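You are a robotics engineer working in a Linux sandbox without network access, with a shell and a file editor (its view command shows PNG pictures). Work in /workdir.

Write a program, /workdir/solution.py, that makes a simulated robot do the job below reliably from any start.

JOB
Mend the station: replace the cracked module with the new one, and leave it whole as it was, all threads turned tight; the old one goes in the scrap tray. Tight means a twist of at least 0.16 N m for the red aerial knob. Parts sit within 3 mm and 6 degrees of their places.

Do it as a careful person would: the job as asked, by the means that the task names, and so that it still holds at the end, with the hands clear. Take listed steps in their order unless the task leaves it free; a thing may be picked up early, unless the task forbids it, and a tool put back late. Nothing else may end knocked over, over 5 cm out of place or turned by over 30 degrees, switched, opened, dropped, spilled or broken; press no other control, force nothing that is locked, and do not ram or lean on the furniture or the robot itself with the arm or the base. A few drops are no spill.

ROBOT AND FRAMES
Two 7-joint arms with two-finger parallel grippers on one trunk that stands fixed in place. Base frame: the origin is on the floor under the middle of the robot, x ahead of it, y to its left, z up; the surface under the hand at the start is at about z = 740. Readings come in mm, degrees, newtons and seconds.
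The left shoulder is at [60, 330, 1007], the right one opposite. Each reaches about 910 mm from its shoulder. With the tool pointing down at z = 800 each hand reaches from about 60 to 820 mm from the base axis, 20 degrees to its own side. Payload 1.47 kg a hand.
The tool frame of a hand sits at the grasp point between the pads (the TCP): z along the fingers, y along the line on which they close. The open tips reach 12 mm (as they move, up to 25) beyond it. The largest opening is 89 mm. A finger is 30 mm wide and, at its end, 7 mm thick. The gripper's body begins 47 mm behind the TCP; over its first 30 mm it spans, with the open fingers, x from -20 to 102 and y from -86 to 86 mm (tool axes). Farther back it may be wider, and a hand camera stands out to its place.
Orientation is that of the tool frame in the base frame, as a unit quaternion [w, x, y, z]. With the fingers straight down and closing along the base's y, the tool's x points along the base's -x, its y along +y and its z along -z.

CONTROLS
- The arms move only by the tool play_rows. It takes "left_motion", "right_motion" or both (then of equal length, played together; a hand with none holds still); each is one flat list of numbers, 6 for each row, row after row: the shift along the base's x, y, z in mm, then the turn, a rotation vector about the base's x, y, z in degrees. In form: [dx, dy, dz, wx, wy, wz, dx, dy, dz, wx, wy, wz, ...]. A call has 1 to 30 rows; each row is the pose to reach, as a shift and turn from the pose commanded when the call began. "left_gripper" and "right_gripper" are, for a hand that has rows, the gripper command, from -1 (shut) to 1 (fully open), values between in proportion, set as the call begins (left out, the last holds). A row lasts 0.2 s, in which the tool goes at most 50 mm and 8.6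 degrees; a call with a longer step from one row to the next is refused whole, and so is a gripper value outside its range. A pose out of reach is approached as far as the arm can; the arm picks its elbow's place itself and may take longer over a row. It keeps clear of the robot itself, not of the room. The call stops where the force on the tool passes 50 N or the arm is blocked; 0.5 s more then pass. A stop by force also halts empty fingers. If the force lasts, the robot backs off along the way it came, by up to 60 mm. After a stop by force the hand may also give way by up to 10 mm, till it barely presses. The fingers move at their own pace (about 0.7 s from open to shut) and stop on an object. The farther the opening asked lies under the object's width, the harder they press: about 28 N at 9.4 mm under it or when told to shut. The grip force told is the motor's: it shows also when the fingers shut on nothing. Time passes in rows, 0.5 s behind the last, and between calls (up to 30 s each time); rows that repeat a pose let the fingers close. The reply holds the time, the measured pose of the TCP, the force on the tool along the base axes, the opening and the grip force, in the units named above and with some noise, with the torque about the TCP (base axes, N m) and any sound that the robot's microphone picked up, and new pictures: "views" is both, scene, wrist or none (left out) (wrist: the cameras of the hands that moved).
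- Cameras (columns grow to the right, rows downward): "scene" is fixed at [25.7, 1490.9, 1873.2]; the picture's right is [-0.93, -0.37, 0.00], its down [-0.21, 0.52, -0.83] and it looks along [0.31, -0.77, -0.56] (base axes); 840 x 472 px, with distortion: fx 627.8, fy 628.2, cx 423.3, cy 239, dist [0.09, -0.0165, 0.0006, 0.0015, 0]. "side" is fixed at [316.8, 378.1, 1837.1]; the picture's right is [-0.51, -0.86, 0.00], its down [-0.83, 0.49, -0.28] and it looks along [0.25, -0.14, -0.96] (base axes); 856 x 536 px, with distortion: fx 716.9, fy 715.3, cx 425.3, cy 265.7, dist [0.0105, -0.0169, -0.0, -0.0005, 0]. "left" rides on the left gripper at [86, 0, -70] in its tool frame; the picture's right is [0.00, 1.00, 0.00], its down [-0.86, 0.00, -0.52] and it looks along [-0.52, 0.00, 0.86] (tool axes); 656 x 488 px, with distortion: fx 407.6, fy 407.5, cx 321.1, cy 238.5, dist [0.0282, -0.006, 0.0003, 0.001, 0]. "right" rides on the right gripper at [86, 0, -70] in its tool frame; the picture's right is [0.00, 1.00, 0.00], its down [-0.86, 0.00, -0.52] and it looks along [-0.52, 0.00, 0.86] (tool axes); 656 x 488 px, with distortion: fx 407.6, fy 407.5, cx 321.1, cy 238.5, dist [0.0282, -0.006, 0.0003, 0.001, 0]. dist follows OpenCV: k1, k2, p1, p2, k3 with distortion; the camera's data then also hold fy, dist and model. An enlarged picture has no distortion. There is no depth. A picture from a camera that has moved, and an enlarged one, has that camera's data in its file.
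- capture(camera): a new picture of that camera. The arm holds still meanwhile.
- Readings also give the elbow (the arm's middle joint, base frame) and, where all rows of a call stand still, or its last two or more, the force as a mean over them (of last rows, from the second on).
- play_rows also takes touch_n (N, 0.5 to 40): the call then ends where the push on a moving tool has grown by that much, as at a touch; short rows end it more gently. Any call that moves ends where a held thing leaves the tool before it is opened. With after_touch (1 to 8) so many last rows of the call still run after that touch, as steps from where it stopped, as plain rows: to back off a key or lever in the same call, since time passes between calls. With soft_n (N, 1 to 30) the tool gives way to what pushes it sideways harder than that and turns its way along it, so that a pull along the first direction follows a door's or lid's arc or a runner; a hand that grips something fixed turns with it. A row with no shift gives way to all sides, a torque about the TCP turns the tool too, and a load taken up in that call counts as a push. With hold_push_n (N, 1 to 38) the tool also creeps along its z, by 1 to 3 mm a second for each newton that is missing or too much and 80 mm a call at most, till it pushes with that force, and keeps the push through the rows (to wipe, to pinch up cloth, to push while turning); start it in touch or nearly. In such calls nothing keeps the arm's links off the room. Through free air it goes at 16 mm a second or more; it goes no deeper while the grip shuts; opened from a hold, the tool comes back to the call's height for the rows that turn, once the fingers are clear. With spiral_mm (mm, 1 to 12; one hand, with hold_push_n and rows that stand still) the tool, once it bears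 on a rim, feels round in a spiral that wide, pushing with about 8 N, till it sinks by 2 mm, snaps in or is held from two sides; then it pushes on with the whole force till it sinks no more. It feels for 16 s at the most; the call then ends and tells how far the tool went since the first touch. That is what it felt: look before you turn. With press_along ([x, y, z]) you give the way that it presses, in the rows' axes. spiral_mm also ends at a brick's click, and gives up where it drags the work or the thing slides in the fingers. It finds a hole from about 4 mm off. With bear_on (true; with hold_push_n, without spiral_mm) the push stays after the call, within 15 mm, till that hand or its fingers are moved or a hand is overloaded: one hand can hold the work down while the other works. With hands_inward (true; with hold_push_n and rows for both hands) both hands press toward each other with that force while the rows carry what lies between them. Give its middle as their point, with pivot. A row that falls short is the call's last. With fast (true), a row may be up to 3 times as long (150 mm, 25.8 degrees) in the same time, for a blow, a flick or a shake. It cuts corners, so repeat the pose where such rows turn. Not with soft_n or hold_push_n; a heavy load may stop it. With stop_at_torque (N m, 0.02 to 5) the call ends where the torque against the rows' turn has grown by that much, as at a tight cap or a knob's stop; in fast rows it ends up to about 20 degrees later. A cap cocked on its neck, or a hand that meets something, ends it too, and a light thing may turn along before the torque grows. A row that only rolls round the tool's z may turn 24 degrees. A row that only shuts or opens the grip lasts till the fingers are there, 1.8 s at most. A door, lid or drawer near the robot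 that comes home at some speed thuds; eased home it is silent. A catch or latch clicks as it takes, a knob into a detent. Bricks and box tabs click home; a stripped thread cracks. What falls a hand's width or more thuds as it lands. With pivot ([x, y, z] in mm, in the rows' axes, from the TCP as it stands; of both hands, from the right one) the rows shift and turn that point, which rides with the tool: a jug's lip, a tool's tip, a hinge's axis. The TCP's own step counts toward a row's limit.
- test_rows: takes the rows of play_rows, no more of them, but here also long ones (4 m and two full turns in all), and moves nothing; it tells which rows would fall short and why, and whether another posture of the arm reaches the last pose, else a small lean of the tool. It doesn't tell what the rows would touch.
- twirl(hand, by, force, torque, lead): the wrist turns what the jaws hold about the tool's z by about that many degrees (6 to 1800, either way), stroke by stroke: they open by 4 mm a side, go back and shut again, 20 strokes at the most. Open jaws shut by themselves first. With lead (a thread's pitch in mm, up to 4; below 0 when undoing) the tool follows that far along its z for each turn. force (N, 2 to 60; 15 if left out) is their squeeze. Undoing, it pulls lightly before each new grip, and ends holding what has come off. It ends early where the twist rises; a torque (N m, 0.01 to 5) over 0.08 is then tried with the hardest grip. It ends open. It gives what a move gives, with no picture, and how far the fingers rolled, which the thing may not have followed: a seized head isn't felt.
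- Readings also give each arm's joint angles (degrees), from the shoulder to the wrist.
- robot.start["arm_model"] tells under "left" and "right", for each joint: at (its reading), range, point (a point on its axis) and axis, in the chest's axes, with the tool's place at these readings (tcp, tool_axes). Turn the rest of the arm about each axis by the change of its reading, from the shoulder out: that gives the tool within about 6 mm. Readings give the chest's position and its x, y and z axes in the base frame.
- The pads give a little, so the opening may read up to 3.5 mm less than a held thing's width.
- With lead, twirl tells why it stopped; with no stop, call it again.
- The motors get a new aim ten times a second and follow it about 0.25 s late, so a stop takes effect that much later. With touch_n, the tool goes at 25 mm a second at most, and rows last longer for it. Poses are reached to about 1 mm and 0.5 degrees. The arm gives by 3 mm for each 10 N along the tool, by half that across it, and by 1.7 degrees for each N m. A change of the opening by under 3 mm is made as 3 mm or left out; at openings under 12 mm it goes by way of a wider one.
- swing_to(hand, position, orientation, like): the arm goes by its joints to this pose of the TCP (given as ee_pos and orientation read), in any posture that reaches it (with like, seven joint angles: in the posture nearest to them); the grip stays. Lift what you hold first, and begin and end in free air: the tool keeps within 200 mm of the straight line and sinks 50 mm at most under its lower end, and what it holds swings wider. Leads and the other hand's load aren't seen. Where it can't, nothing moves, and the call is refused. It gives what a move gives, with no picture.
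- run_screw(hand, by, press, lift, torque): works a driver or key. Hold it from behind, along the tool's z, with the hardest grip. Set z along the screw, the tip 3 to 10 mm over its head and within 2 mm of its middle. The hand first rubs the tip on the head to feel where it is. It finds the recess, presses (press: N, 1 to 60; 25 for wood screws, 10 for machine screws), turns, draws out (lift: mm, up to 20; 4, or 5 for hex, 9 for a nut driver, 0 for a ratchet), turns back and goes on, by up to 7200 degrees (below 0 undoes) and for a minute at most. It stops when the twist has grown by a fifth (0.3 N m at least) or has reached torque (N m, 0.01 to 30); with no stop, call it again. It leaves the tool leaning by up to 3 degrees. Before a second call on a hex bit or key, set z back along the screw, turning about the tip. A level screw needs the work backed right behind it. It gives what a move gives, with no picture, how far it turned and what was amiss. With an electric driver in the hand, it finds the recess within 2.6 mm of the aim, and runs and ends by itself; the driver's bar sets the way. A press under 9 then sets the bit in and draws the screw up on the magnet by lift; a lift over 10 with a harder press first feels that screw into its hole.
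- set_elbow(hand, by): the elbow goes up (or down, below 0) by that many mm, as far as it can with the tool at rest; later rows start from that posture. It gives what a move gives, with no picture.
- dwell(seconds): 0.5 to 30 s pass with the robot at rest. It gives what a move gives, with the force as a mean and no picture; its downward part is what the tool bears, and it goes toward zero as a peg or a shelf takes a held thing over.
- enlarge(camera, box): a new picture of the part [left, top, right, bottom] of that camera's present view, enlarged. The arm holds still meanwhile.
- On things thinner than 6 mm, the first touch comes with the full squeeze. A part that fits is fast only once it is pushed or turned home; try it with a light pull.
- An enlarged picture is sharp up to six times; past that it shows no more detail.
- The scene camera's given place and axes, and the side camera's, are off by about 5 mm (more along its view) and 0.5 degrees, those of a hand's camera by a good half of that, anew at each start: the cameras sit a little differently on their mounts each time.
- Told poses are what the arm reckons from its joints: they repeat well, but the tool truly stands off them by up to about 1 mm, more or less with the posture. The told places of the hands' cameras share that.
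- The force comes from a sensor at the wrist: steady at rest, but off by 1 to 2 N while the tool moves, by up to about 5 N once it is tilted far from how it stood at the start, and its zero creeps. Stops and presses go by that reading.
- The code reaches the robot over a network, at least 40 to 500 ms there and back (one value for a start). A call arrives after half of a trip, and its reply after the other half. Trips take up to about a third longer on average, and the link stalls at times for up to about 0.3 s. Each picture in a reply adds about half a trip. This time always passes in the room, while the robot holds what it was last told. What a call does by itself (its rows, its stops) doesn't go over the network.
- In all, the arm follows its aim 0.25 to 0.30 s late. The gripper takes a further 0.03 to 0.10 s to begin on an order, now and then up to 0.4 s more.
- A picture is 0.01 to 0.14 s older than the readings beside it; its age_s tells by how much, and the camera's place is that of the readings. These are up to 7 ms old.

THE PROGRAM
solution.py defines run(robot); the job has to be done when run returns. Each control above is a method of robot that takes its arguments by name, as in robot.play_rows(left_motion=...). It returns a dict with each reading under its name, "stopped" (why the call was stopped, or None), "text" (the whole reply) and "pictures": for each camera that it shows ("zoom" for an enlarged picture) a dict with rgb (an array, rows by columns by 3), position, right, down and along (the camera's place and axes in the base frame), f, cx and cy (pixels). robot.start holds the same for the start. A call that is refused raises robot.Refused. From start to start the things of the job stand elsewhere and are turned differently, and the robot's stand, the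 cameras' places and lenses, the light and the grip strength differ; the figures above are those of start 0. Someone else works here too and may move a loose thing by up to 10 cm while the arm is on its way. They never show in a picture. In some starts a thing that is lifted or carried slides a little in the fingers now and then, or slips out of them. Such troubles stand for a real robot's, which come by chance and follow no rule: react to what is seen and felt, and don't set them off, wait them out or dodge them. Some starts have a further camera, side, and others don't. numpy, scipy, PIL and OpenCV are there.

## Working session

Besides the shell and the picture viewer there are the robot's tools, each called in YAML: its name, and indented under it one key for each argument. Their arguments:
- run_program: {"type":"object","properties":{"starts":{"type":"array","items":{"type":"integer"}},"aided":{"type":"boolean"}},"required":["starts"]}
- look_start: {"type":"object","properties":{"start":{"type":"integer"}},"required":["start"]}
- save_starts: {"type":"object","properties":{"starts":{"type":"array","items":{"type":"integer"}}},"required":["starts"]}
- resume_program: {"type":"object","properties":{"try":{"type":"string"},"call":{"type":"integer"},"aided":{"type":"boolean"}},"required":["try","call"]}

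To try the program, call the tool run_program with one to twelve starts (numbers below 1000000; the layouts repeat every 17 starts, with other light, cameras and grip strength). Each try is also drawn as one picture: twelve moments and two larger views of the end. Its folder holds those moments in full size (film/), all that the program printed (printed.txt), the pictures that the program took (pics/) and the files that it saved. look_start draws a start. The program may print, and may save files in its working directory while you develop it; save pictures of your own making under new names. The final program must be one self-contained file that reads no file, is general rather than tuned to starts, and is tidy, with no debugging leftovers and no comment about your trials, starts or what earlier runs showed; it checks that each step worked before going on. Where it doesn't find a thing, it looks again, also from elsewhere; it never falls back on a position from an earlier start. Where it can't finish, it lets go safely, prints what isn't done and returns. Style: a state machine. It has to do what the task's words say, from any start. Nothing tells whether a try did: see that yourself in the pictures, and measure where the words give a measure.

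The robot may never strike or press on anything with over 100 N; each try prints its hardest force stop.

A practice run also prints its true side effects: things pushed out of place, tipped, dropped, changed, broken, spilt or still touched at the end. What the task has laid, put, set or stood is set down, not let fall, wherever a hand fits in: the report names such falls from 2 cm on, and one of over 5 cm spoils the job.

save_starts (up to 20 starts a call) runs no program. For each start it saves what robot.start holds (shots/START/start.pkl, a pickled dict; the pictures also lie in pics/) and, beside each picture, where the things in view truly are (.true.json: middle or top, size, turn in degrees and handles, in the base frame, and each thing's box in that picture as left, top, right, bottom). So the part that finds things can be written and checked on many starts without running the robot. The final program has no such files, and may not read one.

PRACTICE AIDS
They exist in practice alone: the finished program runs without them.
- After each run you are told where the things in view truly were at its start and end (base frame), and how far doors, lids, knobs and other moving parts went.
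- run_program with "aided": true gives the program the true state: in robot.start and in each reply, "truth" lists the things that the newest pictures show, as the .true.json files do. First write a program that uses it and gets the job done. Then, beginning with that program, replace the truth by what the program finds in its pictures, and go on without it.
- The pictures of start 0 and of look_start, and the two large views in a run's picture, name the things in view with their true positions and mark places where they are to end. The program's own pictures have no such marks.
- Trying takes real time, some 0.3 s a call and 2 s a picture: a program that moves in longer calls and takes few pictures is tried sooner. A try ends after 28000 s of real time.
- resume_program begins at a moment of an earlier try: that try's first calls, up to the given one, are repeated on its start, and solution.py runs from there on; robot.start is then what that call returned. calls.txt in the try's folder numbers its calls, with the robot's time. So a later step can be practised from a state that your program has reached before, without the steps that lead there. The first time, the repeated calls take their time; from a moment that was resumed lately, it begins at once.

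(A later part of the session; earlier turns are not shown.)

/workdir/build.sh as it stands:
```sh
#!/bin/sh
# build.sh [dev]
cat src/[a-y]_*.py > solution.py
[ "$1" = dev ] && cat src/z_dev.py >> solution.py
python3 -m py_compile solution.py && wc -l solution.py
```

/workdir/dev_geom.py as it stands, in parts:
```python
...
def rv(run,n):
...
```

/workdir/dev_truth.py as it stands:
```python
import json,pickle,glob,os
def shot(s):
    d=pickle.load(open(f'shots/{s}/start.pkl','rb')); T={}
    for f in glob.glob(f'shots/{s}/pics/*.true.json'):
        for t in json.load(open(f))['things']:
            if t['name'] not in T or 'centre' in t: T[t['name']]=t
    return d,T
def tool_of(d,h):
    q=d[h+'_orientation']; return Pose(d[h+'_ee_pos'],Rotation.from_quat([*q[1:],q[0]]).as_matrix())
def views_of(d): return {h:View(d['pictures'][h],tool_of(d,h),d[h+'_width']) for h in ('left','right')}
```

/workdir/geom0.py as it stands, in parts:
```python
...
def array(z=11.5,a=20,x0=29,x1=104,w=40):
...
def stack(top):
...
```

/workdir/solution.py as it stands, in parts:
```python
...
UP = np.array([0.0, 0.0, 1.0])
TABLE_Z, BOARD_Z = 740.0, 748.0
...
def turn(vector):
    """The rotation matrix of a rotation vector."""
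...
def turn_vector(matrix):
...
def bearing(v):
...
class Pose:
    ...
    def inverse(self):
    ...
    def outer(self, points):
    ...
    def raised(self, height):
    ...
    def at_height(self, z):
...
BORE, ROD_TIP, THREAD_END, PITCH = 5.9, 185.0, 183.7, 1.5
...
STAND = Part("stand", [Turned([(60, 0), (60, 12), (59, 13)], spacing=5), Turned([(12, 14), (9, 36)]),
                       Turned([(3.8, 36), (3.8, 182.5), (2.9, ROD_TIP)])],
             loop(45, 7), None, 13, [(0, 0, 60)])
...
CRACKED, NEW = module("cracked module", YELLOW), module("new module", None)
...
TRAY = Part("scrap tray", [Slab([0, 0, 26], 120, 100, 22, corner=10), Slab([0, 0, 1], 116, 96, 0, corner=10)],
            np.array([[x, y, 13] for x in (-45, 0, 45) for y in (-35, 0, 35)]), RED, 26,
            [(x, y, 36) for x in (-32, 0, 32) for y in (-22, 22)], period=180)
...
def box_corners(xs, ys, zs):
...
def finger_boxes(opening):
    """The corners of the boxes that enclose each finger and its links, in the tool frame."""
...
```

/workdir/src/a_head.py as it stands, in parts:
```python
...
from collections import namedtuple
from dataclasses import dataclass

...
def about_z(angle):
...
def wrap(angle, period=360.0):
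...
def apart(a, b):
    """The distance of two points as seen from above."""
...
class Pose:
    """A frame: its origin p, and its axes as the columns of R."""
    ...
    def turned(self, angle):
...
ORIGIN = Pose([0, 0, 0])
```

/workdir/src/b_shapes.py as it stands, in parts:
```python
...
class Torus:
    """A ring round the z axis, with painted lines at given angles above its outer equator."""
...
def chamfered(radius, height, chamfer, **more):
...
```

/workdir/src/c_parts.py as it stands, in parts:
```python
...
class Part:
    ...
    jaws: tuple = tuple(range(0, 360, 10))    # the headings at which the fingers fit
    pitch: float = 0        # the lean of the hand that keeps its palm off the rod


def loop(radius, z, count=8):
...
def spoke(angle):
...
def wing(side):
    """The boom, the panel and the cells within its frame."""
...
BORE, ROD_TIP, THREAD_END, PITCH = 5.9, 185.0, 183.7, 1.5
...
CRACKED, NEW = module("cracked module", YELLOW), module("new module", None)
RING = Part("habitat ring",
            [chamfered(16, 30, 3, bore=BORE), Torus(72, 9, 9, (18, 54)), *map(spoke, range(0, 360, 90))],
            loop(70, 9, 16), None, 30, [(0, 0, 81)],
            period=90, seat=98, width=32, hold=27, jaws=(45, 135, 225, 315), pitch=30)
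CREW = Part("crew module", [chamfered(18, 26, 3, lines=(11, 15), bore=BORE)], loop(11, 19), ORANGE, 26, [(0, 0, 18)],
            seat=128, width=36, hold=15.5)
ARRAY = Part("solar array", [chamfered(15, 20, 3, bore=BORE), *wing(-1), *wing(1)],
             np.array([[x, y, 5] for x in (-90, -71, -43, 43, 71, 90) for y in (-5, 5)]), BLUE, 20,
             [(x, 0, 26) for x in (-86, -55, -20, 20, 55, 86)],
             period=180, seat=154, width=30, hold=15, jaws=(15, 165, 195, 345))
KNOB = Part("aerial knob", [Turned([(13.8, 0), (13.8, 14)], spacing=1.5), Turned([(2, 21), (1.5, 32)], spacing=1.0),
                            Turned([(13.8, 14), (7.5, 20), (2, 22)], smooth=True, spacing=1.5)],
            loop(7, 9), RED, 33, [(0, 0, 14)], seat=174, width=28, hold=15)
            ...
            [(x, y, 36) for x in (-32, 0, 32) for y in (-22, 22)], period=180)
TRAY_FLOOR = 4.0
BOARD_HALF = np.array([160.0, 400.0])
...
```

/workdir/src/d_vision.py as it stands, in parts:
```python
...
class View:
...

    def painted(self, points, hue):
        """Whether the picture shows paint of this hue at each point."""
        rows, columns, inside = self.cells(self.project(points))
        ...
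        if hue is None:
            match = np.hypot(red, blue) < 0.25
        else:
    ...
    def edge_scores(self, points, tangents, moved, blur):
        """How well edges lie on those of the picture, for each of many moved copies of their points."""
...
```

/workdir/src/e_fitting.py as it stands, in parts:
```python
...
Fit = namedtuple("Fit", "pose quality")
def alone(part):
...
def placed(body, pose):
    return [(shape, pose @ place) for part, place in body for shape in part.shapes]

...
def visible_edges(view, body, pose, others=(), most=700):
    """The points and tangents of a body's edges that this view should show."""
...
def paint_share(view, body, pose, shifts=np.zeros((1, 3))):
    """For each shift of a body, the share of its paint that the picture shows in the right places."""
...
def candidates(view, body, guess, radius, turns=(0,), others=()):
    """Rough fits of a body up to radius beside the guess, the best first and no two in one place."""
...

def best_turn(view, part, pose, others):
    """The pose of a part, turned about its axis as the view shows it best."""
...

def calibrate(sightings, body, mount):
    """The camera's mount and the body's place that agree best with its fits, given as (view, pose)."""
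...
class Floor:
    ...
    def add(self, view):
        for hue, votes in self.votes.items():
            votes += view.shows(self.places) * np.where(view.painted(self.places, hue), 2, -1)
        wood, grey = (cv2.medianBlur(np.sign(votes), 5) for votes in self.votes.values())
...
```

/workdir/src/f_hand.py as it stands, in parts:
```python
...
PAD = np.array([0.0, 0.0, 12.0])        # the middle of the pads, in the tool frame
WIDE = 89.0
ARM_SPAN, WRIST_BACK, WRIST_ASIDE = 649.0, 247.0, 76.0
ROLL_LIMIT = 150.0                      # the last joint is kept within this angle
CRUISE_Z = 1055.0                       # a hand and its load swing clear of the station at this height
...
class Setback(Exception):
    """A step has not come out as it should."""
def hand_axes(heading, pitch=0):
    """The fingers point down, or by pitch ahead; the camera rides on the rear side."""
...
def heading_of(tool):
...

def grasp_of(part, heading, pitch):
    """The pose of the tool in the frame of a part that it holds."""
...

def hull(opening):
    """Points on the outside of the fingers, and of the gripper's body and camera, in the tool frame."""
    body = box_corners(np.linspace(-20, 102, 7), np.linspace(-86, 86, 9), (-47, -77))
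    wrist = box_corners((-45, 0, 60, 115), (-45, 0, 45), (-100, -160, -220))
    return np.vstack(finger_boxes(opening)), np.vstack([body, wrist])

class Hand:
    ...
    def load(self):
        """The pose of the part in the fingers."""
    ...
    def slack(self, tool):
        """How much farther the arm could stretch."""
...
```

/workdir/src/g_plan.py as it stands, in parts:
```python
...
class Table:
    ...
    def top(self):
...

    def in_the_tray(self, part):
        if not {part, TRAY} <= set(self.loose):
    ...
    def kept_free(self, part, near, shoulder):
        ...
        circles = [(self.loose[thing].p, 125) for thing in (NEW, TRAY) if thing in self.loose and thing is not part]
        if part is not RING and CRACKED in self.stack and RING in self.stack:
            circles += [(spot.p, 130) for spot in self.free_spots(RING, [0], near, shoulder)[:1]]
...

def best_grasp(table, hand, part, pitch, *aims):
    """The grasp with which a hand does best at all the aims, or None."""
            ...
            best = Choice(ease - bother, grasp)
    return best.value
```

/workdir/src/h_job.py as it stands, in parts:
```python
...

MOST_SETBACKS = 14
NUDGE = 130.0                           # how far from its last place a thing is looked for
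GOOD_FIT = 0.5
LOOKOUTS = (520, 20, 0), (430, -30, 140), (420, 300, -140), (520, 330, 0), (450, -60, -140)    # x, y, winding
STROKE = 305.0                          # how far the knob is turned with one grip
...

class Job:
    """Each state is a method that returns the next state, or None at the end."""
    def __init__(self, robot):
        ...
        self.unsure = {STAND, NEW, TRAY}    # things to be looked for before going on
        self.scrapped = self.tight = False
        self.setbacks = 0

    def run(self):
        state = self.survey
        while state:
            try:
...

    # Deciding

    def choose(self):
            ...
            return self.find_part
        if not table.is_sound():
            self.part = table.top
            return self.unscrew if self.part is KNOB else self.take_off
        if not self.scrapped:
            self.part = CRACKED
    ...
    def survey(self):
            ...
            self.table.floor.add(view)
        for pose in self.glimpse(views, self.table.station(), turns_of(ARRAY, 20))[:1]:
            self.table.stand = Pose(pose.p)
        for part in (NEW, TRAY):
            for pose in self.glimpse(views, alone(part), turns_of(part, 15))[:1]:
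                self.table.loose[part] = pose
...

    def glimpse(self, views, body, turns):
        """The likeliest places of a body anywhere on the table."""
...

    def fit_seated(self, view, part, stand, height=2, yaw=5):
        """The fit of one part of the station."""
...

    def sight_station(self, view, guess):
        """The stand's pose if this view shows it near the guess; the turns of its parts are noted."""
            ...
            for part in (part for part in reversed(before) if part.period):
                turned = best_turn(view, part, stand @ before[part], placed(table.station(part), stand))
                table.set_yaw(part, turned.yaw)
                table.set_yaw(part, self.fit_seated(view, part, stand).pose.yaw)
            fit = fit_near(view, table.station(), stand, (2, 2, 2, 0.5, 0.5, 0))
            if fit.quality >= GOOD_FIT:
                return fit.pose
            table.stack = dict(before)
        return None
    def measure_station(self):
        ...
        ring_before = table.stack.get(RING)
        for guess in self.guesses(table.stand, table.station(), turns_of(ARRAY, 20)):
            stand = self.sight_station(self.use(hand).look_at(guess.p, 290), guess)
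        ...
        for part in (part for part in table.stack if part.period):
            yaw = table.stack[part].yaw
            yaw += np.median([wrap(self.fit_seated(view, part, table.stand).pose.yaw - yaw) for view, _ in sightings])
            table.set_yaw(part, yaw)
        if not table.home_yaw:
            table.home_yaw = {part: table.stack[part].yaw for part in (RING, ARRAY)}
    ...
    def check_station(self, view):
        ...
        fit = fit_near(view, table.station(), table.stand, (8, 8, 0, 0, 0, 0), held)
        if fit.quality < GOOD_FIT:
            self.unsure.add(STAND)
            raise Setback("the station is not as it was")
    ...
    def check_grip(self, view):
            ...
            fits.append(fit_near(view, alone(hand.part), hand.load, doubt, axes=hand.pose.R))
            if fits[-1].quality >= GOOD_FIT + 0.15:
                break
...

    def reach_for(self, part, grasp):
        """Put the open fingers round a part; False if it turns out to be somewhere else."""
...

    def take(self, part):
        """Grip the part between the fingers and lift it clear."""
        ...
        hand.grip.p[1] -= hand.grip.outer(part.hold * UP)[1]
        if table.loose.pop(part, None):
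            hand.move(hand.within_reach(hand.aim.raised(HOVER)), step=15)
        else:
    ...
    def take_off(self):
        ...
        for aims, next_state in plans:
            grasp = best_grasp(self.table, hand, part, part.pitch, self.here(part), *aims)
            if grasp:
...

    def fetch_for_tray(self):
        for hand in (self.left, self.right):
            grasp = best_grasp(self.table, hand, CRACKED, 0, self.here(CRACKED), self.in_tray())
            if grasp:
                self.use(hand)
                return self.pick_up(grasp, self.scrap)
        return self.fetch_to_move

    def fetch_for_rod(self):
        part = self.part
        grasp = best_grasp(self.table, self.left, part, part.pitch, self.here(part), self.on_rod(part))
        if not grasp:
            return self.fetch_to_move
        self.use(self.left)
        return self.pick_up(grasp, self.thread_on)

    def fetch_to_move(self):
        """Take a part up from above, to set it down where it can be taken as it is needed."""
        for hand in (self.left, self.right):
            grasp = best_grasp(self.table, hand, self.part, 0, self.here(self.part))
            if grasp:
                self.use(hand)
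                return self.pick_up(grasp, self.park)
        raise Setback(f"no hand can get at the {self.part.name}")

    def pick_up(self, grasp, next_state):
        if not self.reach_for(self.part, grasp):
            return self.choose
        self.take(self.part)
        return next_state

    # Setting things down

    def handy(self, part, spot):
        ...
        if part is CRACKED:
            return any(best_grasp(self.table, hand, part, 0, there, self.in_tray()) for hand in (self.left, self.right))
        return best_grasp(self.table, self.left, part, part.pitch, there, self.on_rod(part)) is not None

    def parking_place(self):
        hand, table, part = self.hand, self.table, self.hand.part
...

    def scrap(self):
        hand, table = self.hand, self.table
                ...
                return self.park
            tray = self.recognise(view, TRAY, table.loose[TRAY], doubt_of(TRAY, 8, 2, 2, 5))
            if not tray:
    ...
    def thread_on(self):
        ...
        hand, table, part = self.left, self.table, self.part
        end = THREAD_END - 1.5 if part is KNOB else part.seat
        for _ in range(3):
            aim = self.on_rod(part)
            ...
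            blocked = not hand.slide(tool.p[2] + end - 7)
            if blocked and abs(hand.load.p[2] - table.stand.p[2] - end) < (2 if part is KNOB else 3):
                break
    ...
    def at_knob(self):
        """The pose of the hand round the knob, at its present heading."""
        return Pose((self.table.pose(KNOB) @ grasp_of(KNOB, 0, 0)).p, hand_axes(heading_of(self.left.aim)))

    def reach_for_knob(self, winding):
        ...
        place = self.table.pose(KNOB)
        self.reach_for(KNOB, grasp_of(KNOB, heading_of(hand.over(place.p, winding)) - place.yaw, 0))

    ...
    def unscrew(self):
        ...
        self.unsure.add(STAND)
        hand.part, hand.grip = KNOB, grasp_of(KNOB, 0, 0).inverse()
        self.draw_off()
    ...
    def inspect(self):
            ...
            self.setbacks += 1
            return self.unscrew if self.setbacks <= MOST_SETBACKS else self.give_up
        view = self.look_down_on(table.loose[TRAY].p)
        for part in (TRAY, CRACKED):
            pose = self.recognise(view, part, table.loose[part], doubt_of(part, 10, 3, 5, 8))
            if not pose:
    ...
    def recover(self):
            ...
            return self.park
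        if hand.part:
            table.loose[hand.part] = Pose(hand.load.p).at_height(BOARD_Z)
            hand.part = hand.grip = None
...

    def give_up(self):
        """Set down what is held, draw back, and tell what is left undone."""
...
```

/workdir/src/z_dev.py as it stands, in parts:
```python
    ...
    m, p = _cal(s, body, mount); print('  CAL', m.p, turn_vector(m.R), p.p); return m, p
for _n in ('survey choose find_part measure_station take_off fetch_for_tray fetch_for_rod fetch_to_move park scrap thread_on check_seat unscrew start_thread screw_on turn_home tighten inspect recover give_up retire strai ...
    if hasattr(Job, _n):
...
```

View /workdir/v/a.png

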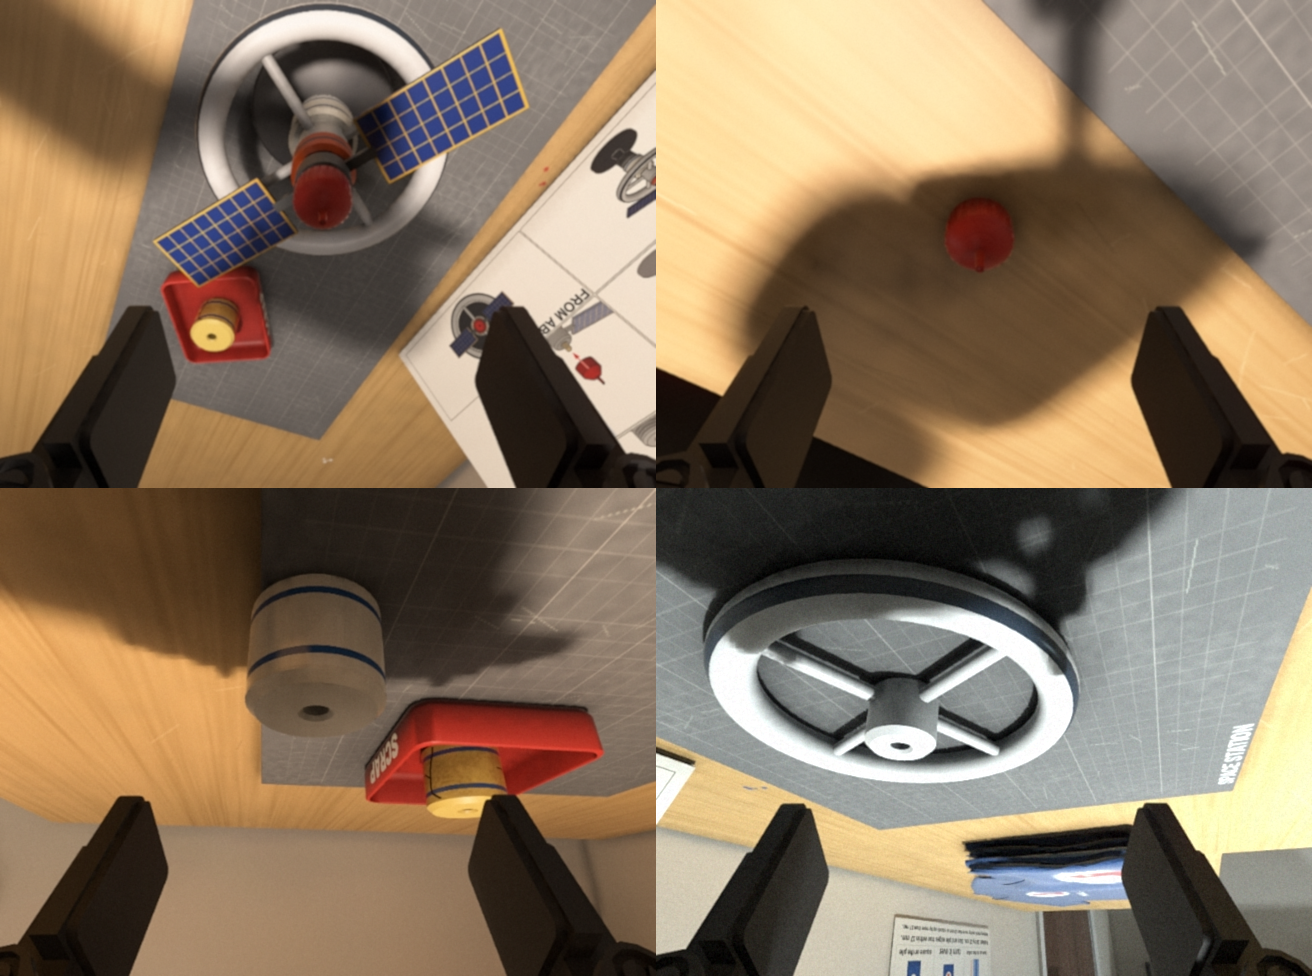

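```bash
cd /workdir && cat > qstat.py <<'E'
import re,glob,sys,numpy as np,collections
for d in sorted(glob.glob(f'runs/{sys.argv[1]}_*'),key=lambda d:int(d.split('start')[1])):
    V=collections.defaultdict(list)
    for l in open(d+'/log.txt'):
        m=re.match(r'\s+fit v(\d+) ([a-z]+)(\d) q([\d.]+) p([\d.]+).*\| T (\S+) (\S+) (\S+)',l)
        if m: V[m[2],m[1]].append((float(m[4]),np.linalg.norm([float(m[i]) for i in (6,7,8)])))
    good=collections.defaultdict(list); bad=collections.defaultdict(list)
    for (n,v),f in V.items():
        g=[q for q,e in f if e<7]; b=[q for q,e in f if e>15]
        if g: good[n].append(max(g))
        if b: bad[n].append(max(b))
    print(d[14:],' '.join(f"{n[:3]} {min(g)*100:.0f}/{np.median(g)*100:.0f}"+(f"!{max(bad[n])*100:.0f}" if bad[n] else '') for n,g in sorted(good.items())))
E
python3 qstat.py 028
```

```text
1 aer 63/66 cra 62/76!30 cre 80/83 hab 61/75 new 68/85!41 scr 70/90 sol 66/71 sta 61/70
2 aer 62/74 cra 70/80 cre 81/86 hab 77/79 new 73/83!43 scr 80/80 sol 65/75 sta 62/74
3 aer 60/69!42 cra 61/76!32 cre 82/84 hab 46/71 new 58/72!26 scr 69/86!45 sol 49/67 sta 53/61
7 aer 61/66 cra 54/88!91 cre 78/85 hab 72/78 new 71/80!33 scr 76/78 sol 61/66 sta 54/69
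9 aer 64/70 cra 66/78!34 cre 81/86 hab 64/76!31 new 72/79!43 scr 81/84 sol 63/72 sta 62/70
10 aer 59/71 cra 70/81 cre 84/89!35 hab 72/79 new 55/86!32 scr 88/93 sol 65/74 sta 65/73
11 aer 61/66!44 cra 64/76 cre 81/86 hab 51/74 new 66/79!32 scr 93/94 sol 60/65!32 sta 53/66
12 aer 56/70 cra 74/84 cre 83/90 hab 71/80 new 81/86 scr 76/78 sol 65/73 sta 65/72
13 aer 64/70 cra 60/74 cre 80/86 hab 68/75 new 60/74!32 scr 80/91!58 sol 66/69 sta 60/68
14 aer 66/70 cra 83/88 cre 87/91 hab 79/82 new 74/86!34 scr 86/87 sol 72/75 sta 65/75
15 aer 66/71 cra 71/82 cre 80/84 hab 74/77 new 69/77!36 scr 74/76 sol 63/74 sta 63/72
16 aer 60/66 cra 74/82 cre 84/87 hab 68/74 new 55/86!31 scr 86/91 sol 60/71 sta 58/69
```

```bash
cd /workdir && python3 - <<'E'
def sub(f,*pairs):
    s=open(f).read()
    for a,b in pairs:
        if isinstance(a,tuple): a=s[s.index(a[0]):s.index(a[1])]
        assert s.count(a)==1,(f,a[:60],s.count(a))
        s=s.replace(a,b)
    open(f,'w').write(s)
open('/tmp/sub.py','w').write('''def sub(f,*pairs):
    s=open(f).read()
    for a,b in pairs:
        if isinstance(a,tuple): a=s[s.index(a[0]):s.index(a[1],s.index(a[0]))]
        assert s.count(a)==1,(f,a[:60],s.count(a))
        s=s.replace(a,b)
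    open(f,'w').write(s)
''')
sub('src/d_vision.py',
 ('''    def painted(self, points, hue):
        """Whether the picture shows paint of this hue at each point."""''','''    def painted(self, points, hue, pale=0.38):
        """Whether the picture shows paint of this hue at each point; without a hue, paint that is so pale."""'''),
 ("match = np.hypot(red, blue) < 0.25","match = np.hypot(red, blue) < pale"))
sub('src/c_parts.py',
 ("    pitch: float = 0        # the lean of the hand that keeps its palm off the rod\n",
  "    pitch: float = 0        # the lean of the hand that keeps its palm off the rod\n    limbs: tuple = ()       # further shapes, which show how it is turned\n"),
 (('RING = Part("habitat ring",','CREW = Part('),'''RING = Part("habitat ring", [chamfered(16, 30, 3, bore=BORE), Torus(72, 9, 9, (18, 54))], loop(70, 9, 16), None, 30,
            [(0, 0, 81)], period=90, seat=98, width=32, hold=27, jaws=(45, 135, 225, 315), pitch=30,
            limbs=tuple(spoke(angle) for angle in range(0, 360, 90)))
'''),
 ("[chamfered(15, 20, 3, bore=BORE), *wing(-1), *wing(1)],","[chamfered(15, 20, 3, bore=BORE)],"),
 ("jaws=(15, 165, 195, 345))","jaws=(15, 165, 195, 345), limbs=(*wing(-1), *wing(1)))"),
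 ("TRAY_FLOOR = 4.0","TRAY_FLOOR, STAND_BASE = 4.0, 13.0"))
sub('src/a_head.py',("from dataclasses import dataclass","from dataclasses import dataclass, replace"))
sub('src/e_fitting.py',
 ("for shape in part.shapes]","for shape in (*part.shapes, *part.limbs)]"),
 ("view.painted(self.places, hue), 2, -1)","view.painted(self.places, hue, 0.25), 2, -1)"),
 (("def best_turn(","def calibrate("),'''def best_turn(views, part, pose, others):
    """The pose of a part, turned about its own axis by as little as lays its limbs best on those in the views."""
    limbs = alone(replace(part, shapes=[]))
    others = [*others, *((shape, pose) for shape in part.shapes)]

    def score(view, turned):
        points, tangents = visible_edges(view, limbs, turned, others, most=400)
        edges = view.edge_scores(points, tangents, points[None], 2.0)[0] if len(points) >= 8 else 0.0
        return edges * len(points) * (0.2 + paint_share(view, limbs, turned)[0])

    turns = [pose @ ORIGIN.turned(angle) for angle in np.arange(-part.period / 2, part.period / 2, 2.5)]
    return max(turns, key=lambda turned: sum(score(view, turned) for view in views))


'''))
E
cat > /tmp/a.py <<'E'
exec(open('dev_geom.py').read())
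import re,collections
rng=np.random.default_rng(0); E=collections.defaultdict(list); t0=time.time()
for s in (3,11,9,7,13):
    run=f'028_start{s}'
    txt=open(f'runs/{run}/log.txt').read()
    for name,part in (('habitat',RING),('solar',ARRAY)):
        seen=set()
        for m in re.finditer(rf'fit v(\d+) {name}1 q([\d.]+) \S+ @(\S+) (\S+) (\S+) .*\| T (\S+) (\S+) (\S+)',txt):
            n=int(m[1]); 
            if n in seen or np.linalg.norm([float(m[i]) for i in (6,7,8)])>7: continue
            seen.add(n); v=rv(run,n); T=v.truth
            pose=Pose([float(m[i]) for i in (3,4,5)],about_z(rng.uniform(0,360)))
            st=T['station stand']['centre']
            others=[]
            if apart(pose.p,st)<10:
                for p,k in ((RING,'habitat ring'),(CREW,'crew module'),(ARRAY,'solar array'),(KNOB,'red aerial knob')):
                    if p is not part and apart(T[k]['centre'],st)<6 and T[k]['centre'][2]<945: others+=placed(alone(p),Pose([*pose.p[:2],748+p.seat],about_z(T[k]['yaw'])))
            b=best_turn([v],part,pose,others)
            E[name].append((abs(wrap(b.yaw-T[part.name]['yaw'],part.period)),s,n))
for k,e in E.items(): e.sort(reverse=True); print(k,len(e),[(round(a,1),s,n) for a,s,n in e[:6]])
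print(time.time()-t0)
E
python3 /tmp/a.py
```

```text
habitat 111 [(6.1, 9, 5), (3.8, 9, 7), (3.4, 3, 4), (2.8, 9, 6), (2.1, 13, 12), (2.1, 3, 6)]
solar 113 [(1.8, 13, 18), (1.7, 11, 3), (1.6, 3, 6), (1.5, 3, 14), (1.5, 11, 6), (1.5, 13, 35)]
193.55486512184143
```

```bash
cd /workdir && cat > /tmp/e.py <<'E'
exec(open('/tmp/sub.py').read())
sub('src/e_fitting.py',
 ("        return edges * len(points) * (0.2 + paint_share(view, limbs, turned)[0])","        return edges * len(points) * (0.2 + paint_share(view, limbs, turned)[0] if part.hue else 1)"))
sub('src/f_hand.py',
 ('''def hull(opening):''','''def tipping_grasps(part, pose, ground):
    """Grasps of a part that lies on its side, from which tipping the hand back stands it up."""
    grasps = []
    for end in (1,) if part is KNOB else (1, -1):
        pad = pose.outer(min(part.hold, TIPPED_HOLD) * UP if end > 0 else (part.height - min(part.hold, TIPPED_HOLD)) * UP)
        pad[2] = max(pad[2], ground + TIPPED_HOLD + 1.5)
        axes = hand_axes(bearing(-end * pose.R[:, 2]), 90 + TIPPED_PITCH)
        grasps.append(pose.inverse() @ Pose(pad - axes @ PAD, axes))
    return grasps


def hull(opening):'''),
 (("def grasp_of(","def tipping_grasps("),'''def grasp_at(height, heading, pitch):
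    """The pose of the tool in the frame of a part that the pads hold at this height."""
    axes = hand_axes(heading, pitch)
    return Pose(height * UP - axes @ PAD, axes)


def grasps_of(part, pitch):
    return [grasp_at(part.hold - pitch / 15, heading, pitch) for heading in part.jaws]


'''),
 ("    wrist = box_corners((-45, 0, 60, 115), (-45, 0, 45), (-100, -160, -220))\n    return np.vstack(finger_boxes(opening)), np.vstack([body, wrist])",
  "    camera = box_corners((-45, 0, 60, 115), (-45, 0, 45), (-100, -150))\n    wrist = box_corners((-70, 0, 70), (-70, 0, 70), (-200, -250, -300))\n    return np.vstack(finger_boxes(opening)), np.vstack([body, camera, wrist])"),
 ("WIDE = 89.0\n","WIDE = 89.0\nTIPPED_HOLD, TIPPED_PITCH = 20.0, -60.0 # how a part that has lain on its side is held when it stands again\n"))
sub('src/g_plan.py',
 (("def best_grasp(","    return best.value"),'''def best_grasp(table, hand, part, grasps, *aims):
    """The grasp with which a hand does best at all the aims, or None."""
    best = Choice(-np.inf, None)
    for grasp in grasps:
        bother = abs(hand.winding(aims[0].pose @ grasp) - hand.roll) / 100
        ease = EASY
        for aim in aims:
            if ease > 0 and ease - bother > best.ease:
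                ease = min(ease, best_placing(table, hand, part, grasp, aim).ease)
        if ease > 0 and ease - bother > best.ease:
            best = Choice(ease - bother, grasp)
'''),
 ('''    def in_the_tray(self, part):''','''    def ground(self, point):
        """The height at which a loose thing would rest at this point."""
        if self.stand and apart(point, self.stand.p) < 55:
            return self.stand.p[2] + STAND_BASE
        return float(self.floor.height(point))

    def has_fallen(self, part):
        return self.loose[part].lean > 50

    def in_the_tray(self, part):'''),
 ('''        if part is not RING and CRACKED in self.stack''','''        if part in (KNOB, CREW, NEW):
            circles.append((self.stand.p, 195))
        if part is not RING and CRACKED in self.stack'''))
sub('src/h_job.py',
 ("MOST_SETBACKS = 14\n","MOST_SETBACKS, MOST_STEPS = 14, 400\n"),
 ("GOOD_FIT = 0.5\n","FAIR_FIT, GOOD_FIT, SURE_FIT = 0.42, 0.5, 0.65\n"),
 ('''class Job:''','''def stances_of(part):
    """The ways in which a part may rest on the origin, each with the turns under which to look for it."""
    stances = [(ORIGIN, turns_of(part, 10))]
    if not part.period:
        lying = Pose([0, 0, part.width / 2], turn([0, 90, 0]))
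        stances.append((lying, np.arange(0, 360 if part is KNOB else 180, 20)))
    return stances


class Job:'''),
 ('''        self.scrapped = self.tight = False
''','''        self.stray = None                   # a part that lies too near the station to be taken
        self.scrapped = self.tight = False
'''),
 (("        state = self.survey\n","    # Deciding"),'''        state, steps = self.survey, 0
        while state:
            try:
                state = state()
            except (Setback, self.robot.Refused) as trouble:
                print(f"Setback in {state.__name__}: {trouble}")
                state = self.recover if state != self.give_up else None
                self.setbacks += 1
            steps += 1
            if state and (self.setbacks > MOST_SETBACKS or steps > MOST_STEPS):
                state = self.give_up

'''),
 ('''        if not table.is_sound():
            self.part = table.top''','''        if self.stray:
            self.part = self.stray
            return self.fetch_to_move
        if not table.is_sound():
            self.part = table.top'''),
 ("for pose in self.glimpse(views, self.table.station(), turns_of(ARRAY, 20))[:1]:","for pose in self.glimpse(views, self.table.station(), [(ORIGIN, turns_of(ARRAY, 20))])[:1]:"),
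 ("for pose in self.glimpse(views, alone(part), turns_of(part, 15))[:1]:","for pose in self.glimpse(views, alone(part), stances_of(part)[:1])[:1]:"),
 (("    def glimpse(","    def fit_seated("),'''    def glimpse(self, views, body, stances):
        """The likeliest places of a body anywhere on the table."""
        middle = Pose([600, 100, BOARD_Z])
        return self.likeliest(fit for view in views for stance, turns in stances
                              for fit in candidates(view, body, middle @ stance, 480, turns))[:2]

    def guesses(self, last, body, stances):
        """Places to look closely at: the last known one, then those that views from elsewhere suggest."""
        if last:
            yield last
        for x, y, winding in LOOKOUTS:
            view = self.use(self.left).look_at(np.array([x, y, TABLE_Z]), 395, winding)
            self.table.floor.add(view)
            yield from self.glimpse([view], body, stances)

    def look_down_on(self, point):
        """A view of a point from as close as a hand can safely come."""
        point = np.array([point[0], max(point[1], WALL_Y + 130), point[2]])
        beyond_left = point[1] < -100 and self.left.slack(self.left.over(point + 150 * UP)) < -100
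        hand = self.use(self.right if beyond_left else self.left)
        for distance in range(150, 300, 20):
            if self.table.clearance(hand.within_reach(hand.over(point + distance * UP)), WIDE) > 25:
                break
        return hand.look_at(point, distance)

    def settle(self, view, part, guess):
        """The fit of a loose part close to a guess: as it rests on level ground, or else aslant."""
        body, others = alone(part), self.table.solids(part)
        if guess.lean > 50:
            starts = [(guess, (10, 10, 12, 45, 45, 25) if part is KNOB else (10, 10, 6, 15, 15, 15))]
        else:
            level = Pose(guess.p, about_z(guess.yaw)).at_height(self.table.ground(guess.p))
            starts = [(level, doubt_of(part, 10, 1.5, 2, 8)), (guess, doubt_of(part, 10, 7, 22, 8))]
        fits = [fit_near(view, body, start, doubt, others) for start, doubt in starts]
        if part.limbs:
            turned = best_turn([view], part, max(fits, key=lambda fit: fit.quality).pose, others)
            fits.append(fit_near(view, body, turned, doubt_of(part, 3, 2, 3, 4), others))
        fits = [Fit(pose, (quality - 0.04 * (pose.lean > 4)) * (paint_share(view, body, pose)[0] >= 0.3))
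                for pose, quality in fits]
        return max(fits, key=lambda fit: fit.quality)

    def recognise(self, view, part, guess):
        """The pose of a loose part, if the view shows it at the guess or a little way off."""
        best = self.settle(view, part, guess)
        spot = Pose(guess.p, about_z(guess.yaw)).at_height(BOARD_Z - 3)
        for stance, turns in stances_of(part):
            if best.quality < SURE_FIT:
                turns = wrap(turns, part.period or 360)
                rough = candidates(view, alone(part), spot @ stance, NUDGE, turns, self.table.solids(part))
                fits = [self.settle(view, part, pose) for pose in self.likeliest(rough)[:3]]
                best = max([best, *fits], key=lambda fit: fit.quality)
        return best.pose if best.quality >= GOOD_FIT else None

    def find_part(self):
        part, table = self.part, self.table
        for guess in self.guesses(table.loose.pop(part, None), alone(part), stances_of(part)):
            view = self.look_down_on(guess.p)
            table.floor.add(view)
            pose = self.recognise(view, part, guess)
            if pose:
                table.loose[part] = pose
                self.unsure.remove(part)
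                self.scrapped = table.in_the_tray(CRACKED)
                return self.choose
        raise Setback(f"the {part.name} is not to be found")

    def search_rod(self):
        """See whether a part that was lost over the station has fallen onto the rod."""
        table, part = self.table, self.part
        view = self.left.look_at(table.stand.p, 250)
        height = THREAD_END - 2 if part is KNOB else table.stack[table.top].p[2] + table.top.height
        pose = Pose(table.stand.p, table.loose[part].R).raised(height)
        if part.limbs:
            pose = best_turn([view], part, pose, table.solids(part))
        pose, quality = fit_near(view, alone(part), pose, doubt_of(part, 2.5, 3, 5, 5), table.solids(part))
        if quality >= GOOD_FIT and table.on_the_rod(pose) and paint_share(view, alone(part), pose)[0] >= 0.3:
            table.stack[part] = Pose(height * UP, about_z(pose.yaw))
            del table.loose[part]
            self.unsure.remove(part)
        return self.choose

'''),
 ("                turned = best_turn(view, part, stand @ before[part], placed(table.station(part), stand))\n                table.set_yaw(part, turned.yaw)\n                table.set_yaw(part, self.fit_seated(view, part, stand).pose.yaw)\n",
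  "                self.measure_turn([view], part, stand)\n"),
 ('''    def sight_station(self''','''    def measure_turn(self, views, part, stand):
        """Note how a part of the station is turned."""
        table = self.table
        yaw = best_turn(views, part, stand @ table.stack[part], placed(table.station(part), stand)).yaw
        table.set_yaw(part, yaw)
        table.set_yaw(part, yaw + np.median([wrap(self.fit_seated(view, part, stand).pose.yaw - yaw) for view in views]))

    def sight_station(self'''),
 ("            if fit.quality >= GOOD_FIT:\n                return fit.pose\n            table.stack","            if fit.quality >= FAIR_FIT:\n                return fit.pose\n            table.stack"),
 ("self.guesses(table.stand, table.station(), turns_of(ARRAY, 20)):","self.guesses(table.stand, table.station(), [(ORIGIN, turns_of(ARRAY, 20))]):"),
 ("            if fit.quality >= GOOD_FIT:\n                sightings","            if fit.quality >= FAIR_FIT:\n                sightings"),
 (("            yaw = table.stack[part].yaw\n","        if not table.home_yaw"),"            self.measure_turn([view for view, _ in sightings], part, table.stand)\n"),
 ("        if fit.quality < GOOD_FIT:\n            self.unsure.add(STAND)","        if fit.quality < FAIR_FIT:\n            self.unsure.add(STAND)"),
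 ("GOOD_FIT + 0.15:","SURE_FIT:"),
 (("    def reach_for(self","    def take(self"),'''    def still_there(self, part, leeway):
        """Look again at a loose part; False if it has moved by more than this."""
        expected, pose = self.table.loose[part], self.recognise(self.hand.look(), part, self.table.loose[part])
        if not pose:
            self.unsure.add(part)
            raise Setback(f"the {part.name} is not where it was")
        self.table.loose[part] = pose
        return apart(pose.p, expected.p) < leeway and np.linalg.norm(turn_vector(pose.R @ expected.R.T)) < 15

    def reach_for(self, part, grasp):
        """Put the open fingers round a part; False if it turns out to be somewhere else."""
        hand, table = self.hand, self.table
        goal = table.pose(part) @ grasp
        hover = max(goal.p[2] + HOVER, table.tip_z + 35 if part in table.stack else 0)
        hand.travel(goal.at_height(hover), opening=WIDE)
        if part in table.stack:
            self.check_station(hand.look())
        elif not self.still_there(part, 12):
            return False
        goal = table.pose(part) @ grasp
        hand.move(hand.within_reach(goal.raised(part.height + 15)), opening=part.width + 20)
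        if hand.feel(goal, force=3, step=5):
            raise Setback(f"the fingers have met something on the way to the {part.name}")
        if part in table.stack or self.still_there(part, 5):
            return True
        hand.move(hand.within_reach(goal.raised(HOVER)))
        return False

'''),
 ("best_grasp(self.table, hand, part, part.pitch, self.here(part), *aims)","best_grasp(self.table, hand, part, grasps_of(part, part.pitch), self.here(part), *aims)"),
 (("    def fetch_for_tray(","    def pick_up("),'''    def fetch_for_tray(self):
        for hand in (self.left, self.right):
            grasp = best_grasp(self.table, hand, CRACKED, grasps_of(CRACKED, 0), self.here(CRACKED), self.in_tray())
            if grasp and not self.table.has_fallen(CRACKED):
                self.use(hand)
                return self.pick_up(grasp, self.scrap)
        return self.fetch_to_move

    def fetch_for_rod(self):
        part = self.part
        grasp = best_grasp(self.table, self.left, part, grasps_of(part, part.pitch), self.here(part), self.on_rod(part))
        if not grasp or self.table.has_fallen(part):
            return self.fetch_to_move
        self.use(self.left)
        return self.pick_up(grasp, self.thread_on)

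    def fetch_to_move(self):
        """Take a part up from above, to set it down where it can be taken as it is needed."""
        table, part, self.stray = self.table, self.part, None
        pose, fallen = table.pose(part), table.has_fallen(part)
        grasps = tipping_grasps(part, pose, table.ground(pose.p)) if fallen else grasps_of(part, 0)
        for hand in (self.left, self.right):
            grasp = best_grasp(table, hand, part, grasps, self.here(part))
            if grasp:
                self.use(hand)
                return self.pick_up(grasp, self.stand_up if fallen else self.park)
        if RING not in table.stack or apart(pose.p, table.stand.p) > 220:
            raise Setback(f"no hand can get at the {part.name}")
        self.stray, self.part = part, table.top
        return self.take_off

'''),
 ("        if not self.reach_for(self.part, grasp):\n            return self.choose\n        self.take(self.part)\n",
  "        if not self.reach_for(self.part, grasp):\n            return self.choose\n        self.take(self.part)\n"),
 (("            return any(best_grasp(self.table, hand, part, 0","    def parking_place"),'''            return any(best_grasp(self.table, hand, part, grasps_of(part, 0), there, self.in_tray())
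                       for hand in (self.left, self.right))
        return best_grasp(self.table, self.left, part, grasps_of(part, part.pitch), there, self.on_rod(part)) is not None

'''),
 ('''    def scrap(self):''','''    def stand_up(self):
        """Tip the hand back till the part that has lain on its side is upright enough to stand."""
        hand = self.hand
        hand.grip = grasp_at(TIPPED_HOLD, 0, TIPPED_PITCH).inverse()
        goal = self.parking_place()
        hand.travel((goal @ hand.grip.inverse()).raised(HOVER))
        self.unsure.add(hand.part)
        self.lower(goal, 15)
        return self.choose

    def scrap(self):'''),
 ("self.recognise(view, TRAY, table.loose[TRAY], doubt_of(TRAY, 8, 2, 2, 5))","self.recognise(view, TRAY, table.loose[TRAY])"),
 ("        end = THREAD_END - 1.5 if part is KNOB else part.seat\n","        end, leeway = (THREAD_END - 3.5, 4) if part is KNOB else (part.seat, 3)\n"),
 ("- end) < (2 if part is KNOB else 3):","- end) < leeway:"),
 ("        if fit.quality >= GOOD_FIT:\n            table.stack[part] = Pose((fit","        if fit.quality >= FAIR_FIT:\n            table.stack[part] = Pose((fit"),
 ("grasp_of(KNOB, 0, 0)).p","grasp_at(KNOB.hold, 0, 0)).p"),
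 ("grasp_of(KNOB, heading_of(","grasp_at(KNOB.hold, heading_of("),
 ("KNOB, grasp_of(KNOB, 0, 0).inverse()","KNOB, grasp_at(KNOB.hold, 0, 0).inverse()"),
 ("            return self.unscrew if self.setbacks <= MOST_SETBACKS else self.give_up\n","            return self.unscrew\n"),
 ("self.recognise(view, part, table.loose[part], doubt_of(part, 10, 3, 5, 8))","self.recognise(view, part, table.loose[part])"),
 (("        if hand.part:\n            table.loose[hand.part]","    def give_up"),'''        lost = hand.part
        if lost:
            table.loose[lost] = Pose(hand.load.p, about_z(hand.load.yaw)).at_height(table.ground(hand.load.p))
            hand.part = hand.grip = None
        if self.part in table.stack:
            self.unsure.add(STAND)
        elif self.part:
            self.unsure.add(self.part)
        if hand.opening < 50:
            hand.set_opening(min(hand.opening + 30, 55))
        hand.rise()
        return self.search_rod if lost and apart(table.loose[lost].p, table.stand.p) < 30 else self.choose

'''))
sub('src/z_dev.py',("straighten stand_up loosen","search_rod stand_up"))
E
python3 /tmp/e.py && ./build.sh dev && grep -n "grasp_of(" solution.py; python3 -c "import ast;ast.parse(open('solution.py').read())"
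```

```text
1760 solution.py
```

```bash
cd /workdir && cat > /tmp/e.py <<'E'
exec(open('/tmp/sub.py').read())
sub('src/h_job.py',
 ("view = self.left.look_at(table.stand.p, 250)","view = self.use(self.left).look_at(table.stand.p, 250)"),
 ("        table, part, self.stray = self.table, self.part, None\n","        table, part = self.table, self.part\n"),
 ("        if table.loose.pop(part, None):\n","        if part is self.stray:\n            self.stray = None\n        if table.loose.pop(part, None):\n"),
 ('''    def still_there(self, part, leeway):
        """Look again at a loose part; False if it has moved by more than this."""''','''    def still_there(self, part):
        """Look again at a loose part; False if it has moved by more than a little."""'''),
 ("< leeway and np.linalg.norm(turn_vector(pose.R","< 12 and np.linalg.norm(turn_vector(pose.R"),
 ("self.still_there(part, 12)","self.still_there(part)"),
 ('''        if part in table.stack or self.still_there(part, 5):
            return True
        hand.move(hand.within_reach(goal.raised(HOVER)))
        return False
''','''        if part in table.loose and not self.still_there(part):
            return False
        if apart((table.pose(part) @ grasp).p, goal.p) > 2.5:
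            hand.feel(Pose((table.pose(part) @ grasp).p, goal.R).at_height(goal.p[2]), force=3)
        return True
'''))
E
python3 /tmp/e.py && ./build.sh dev
```

```text
1763 solution.py
```

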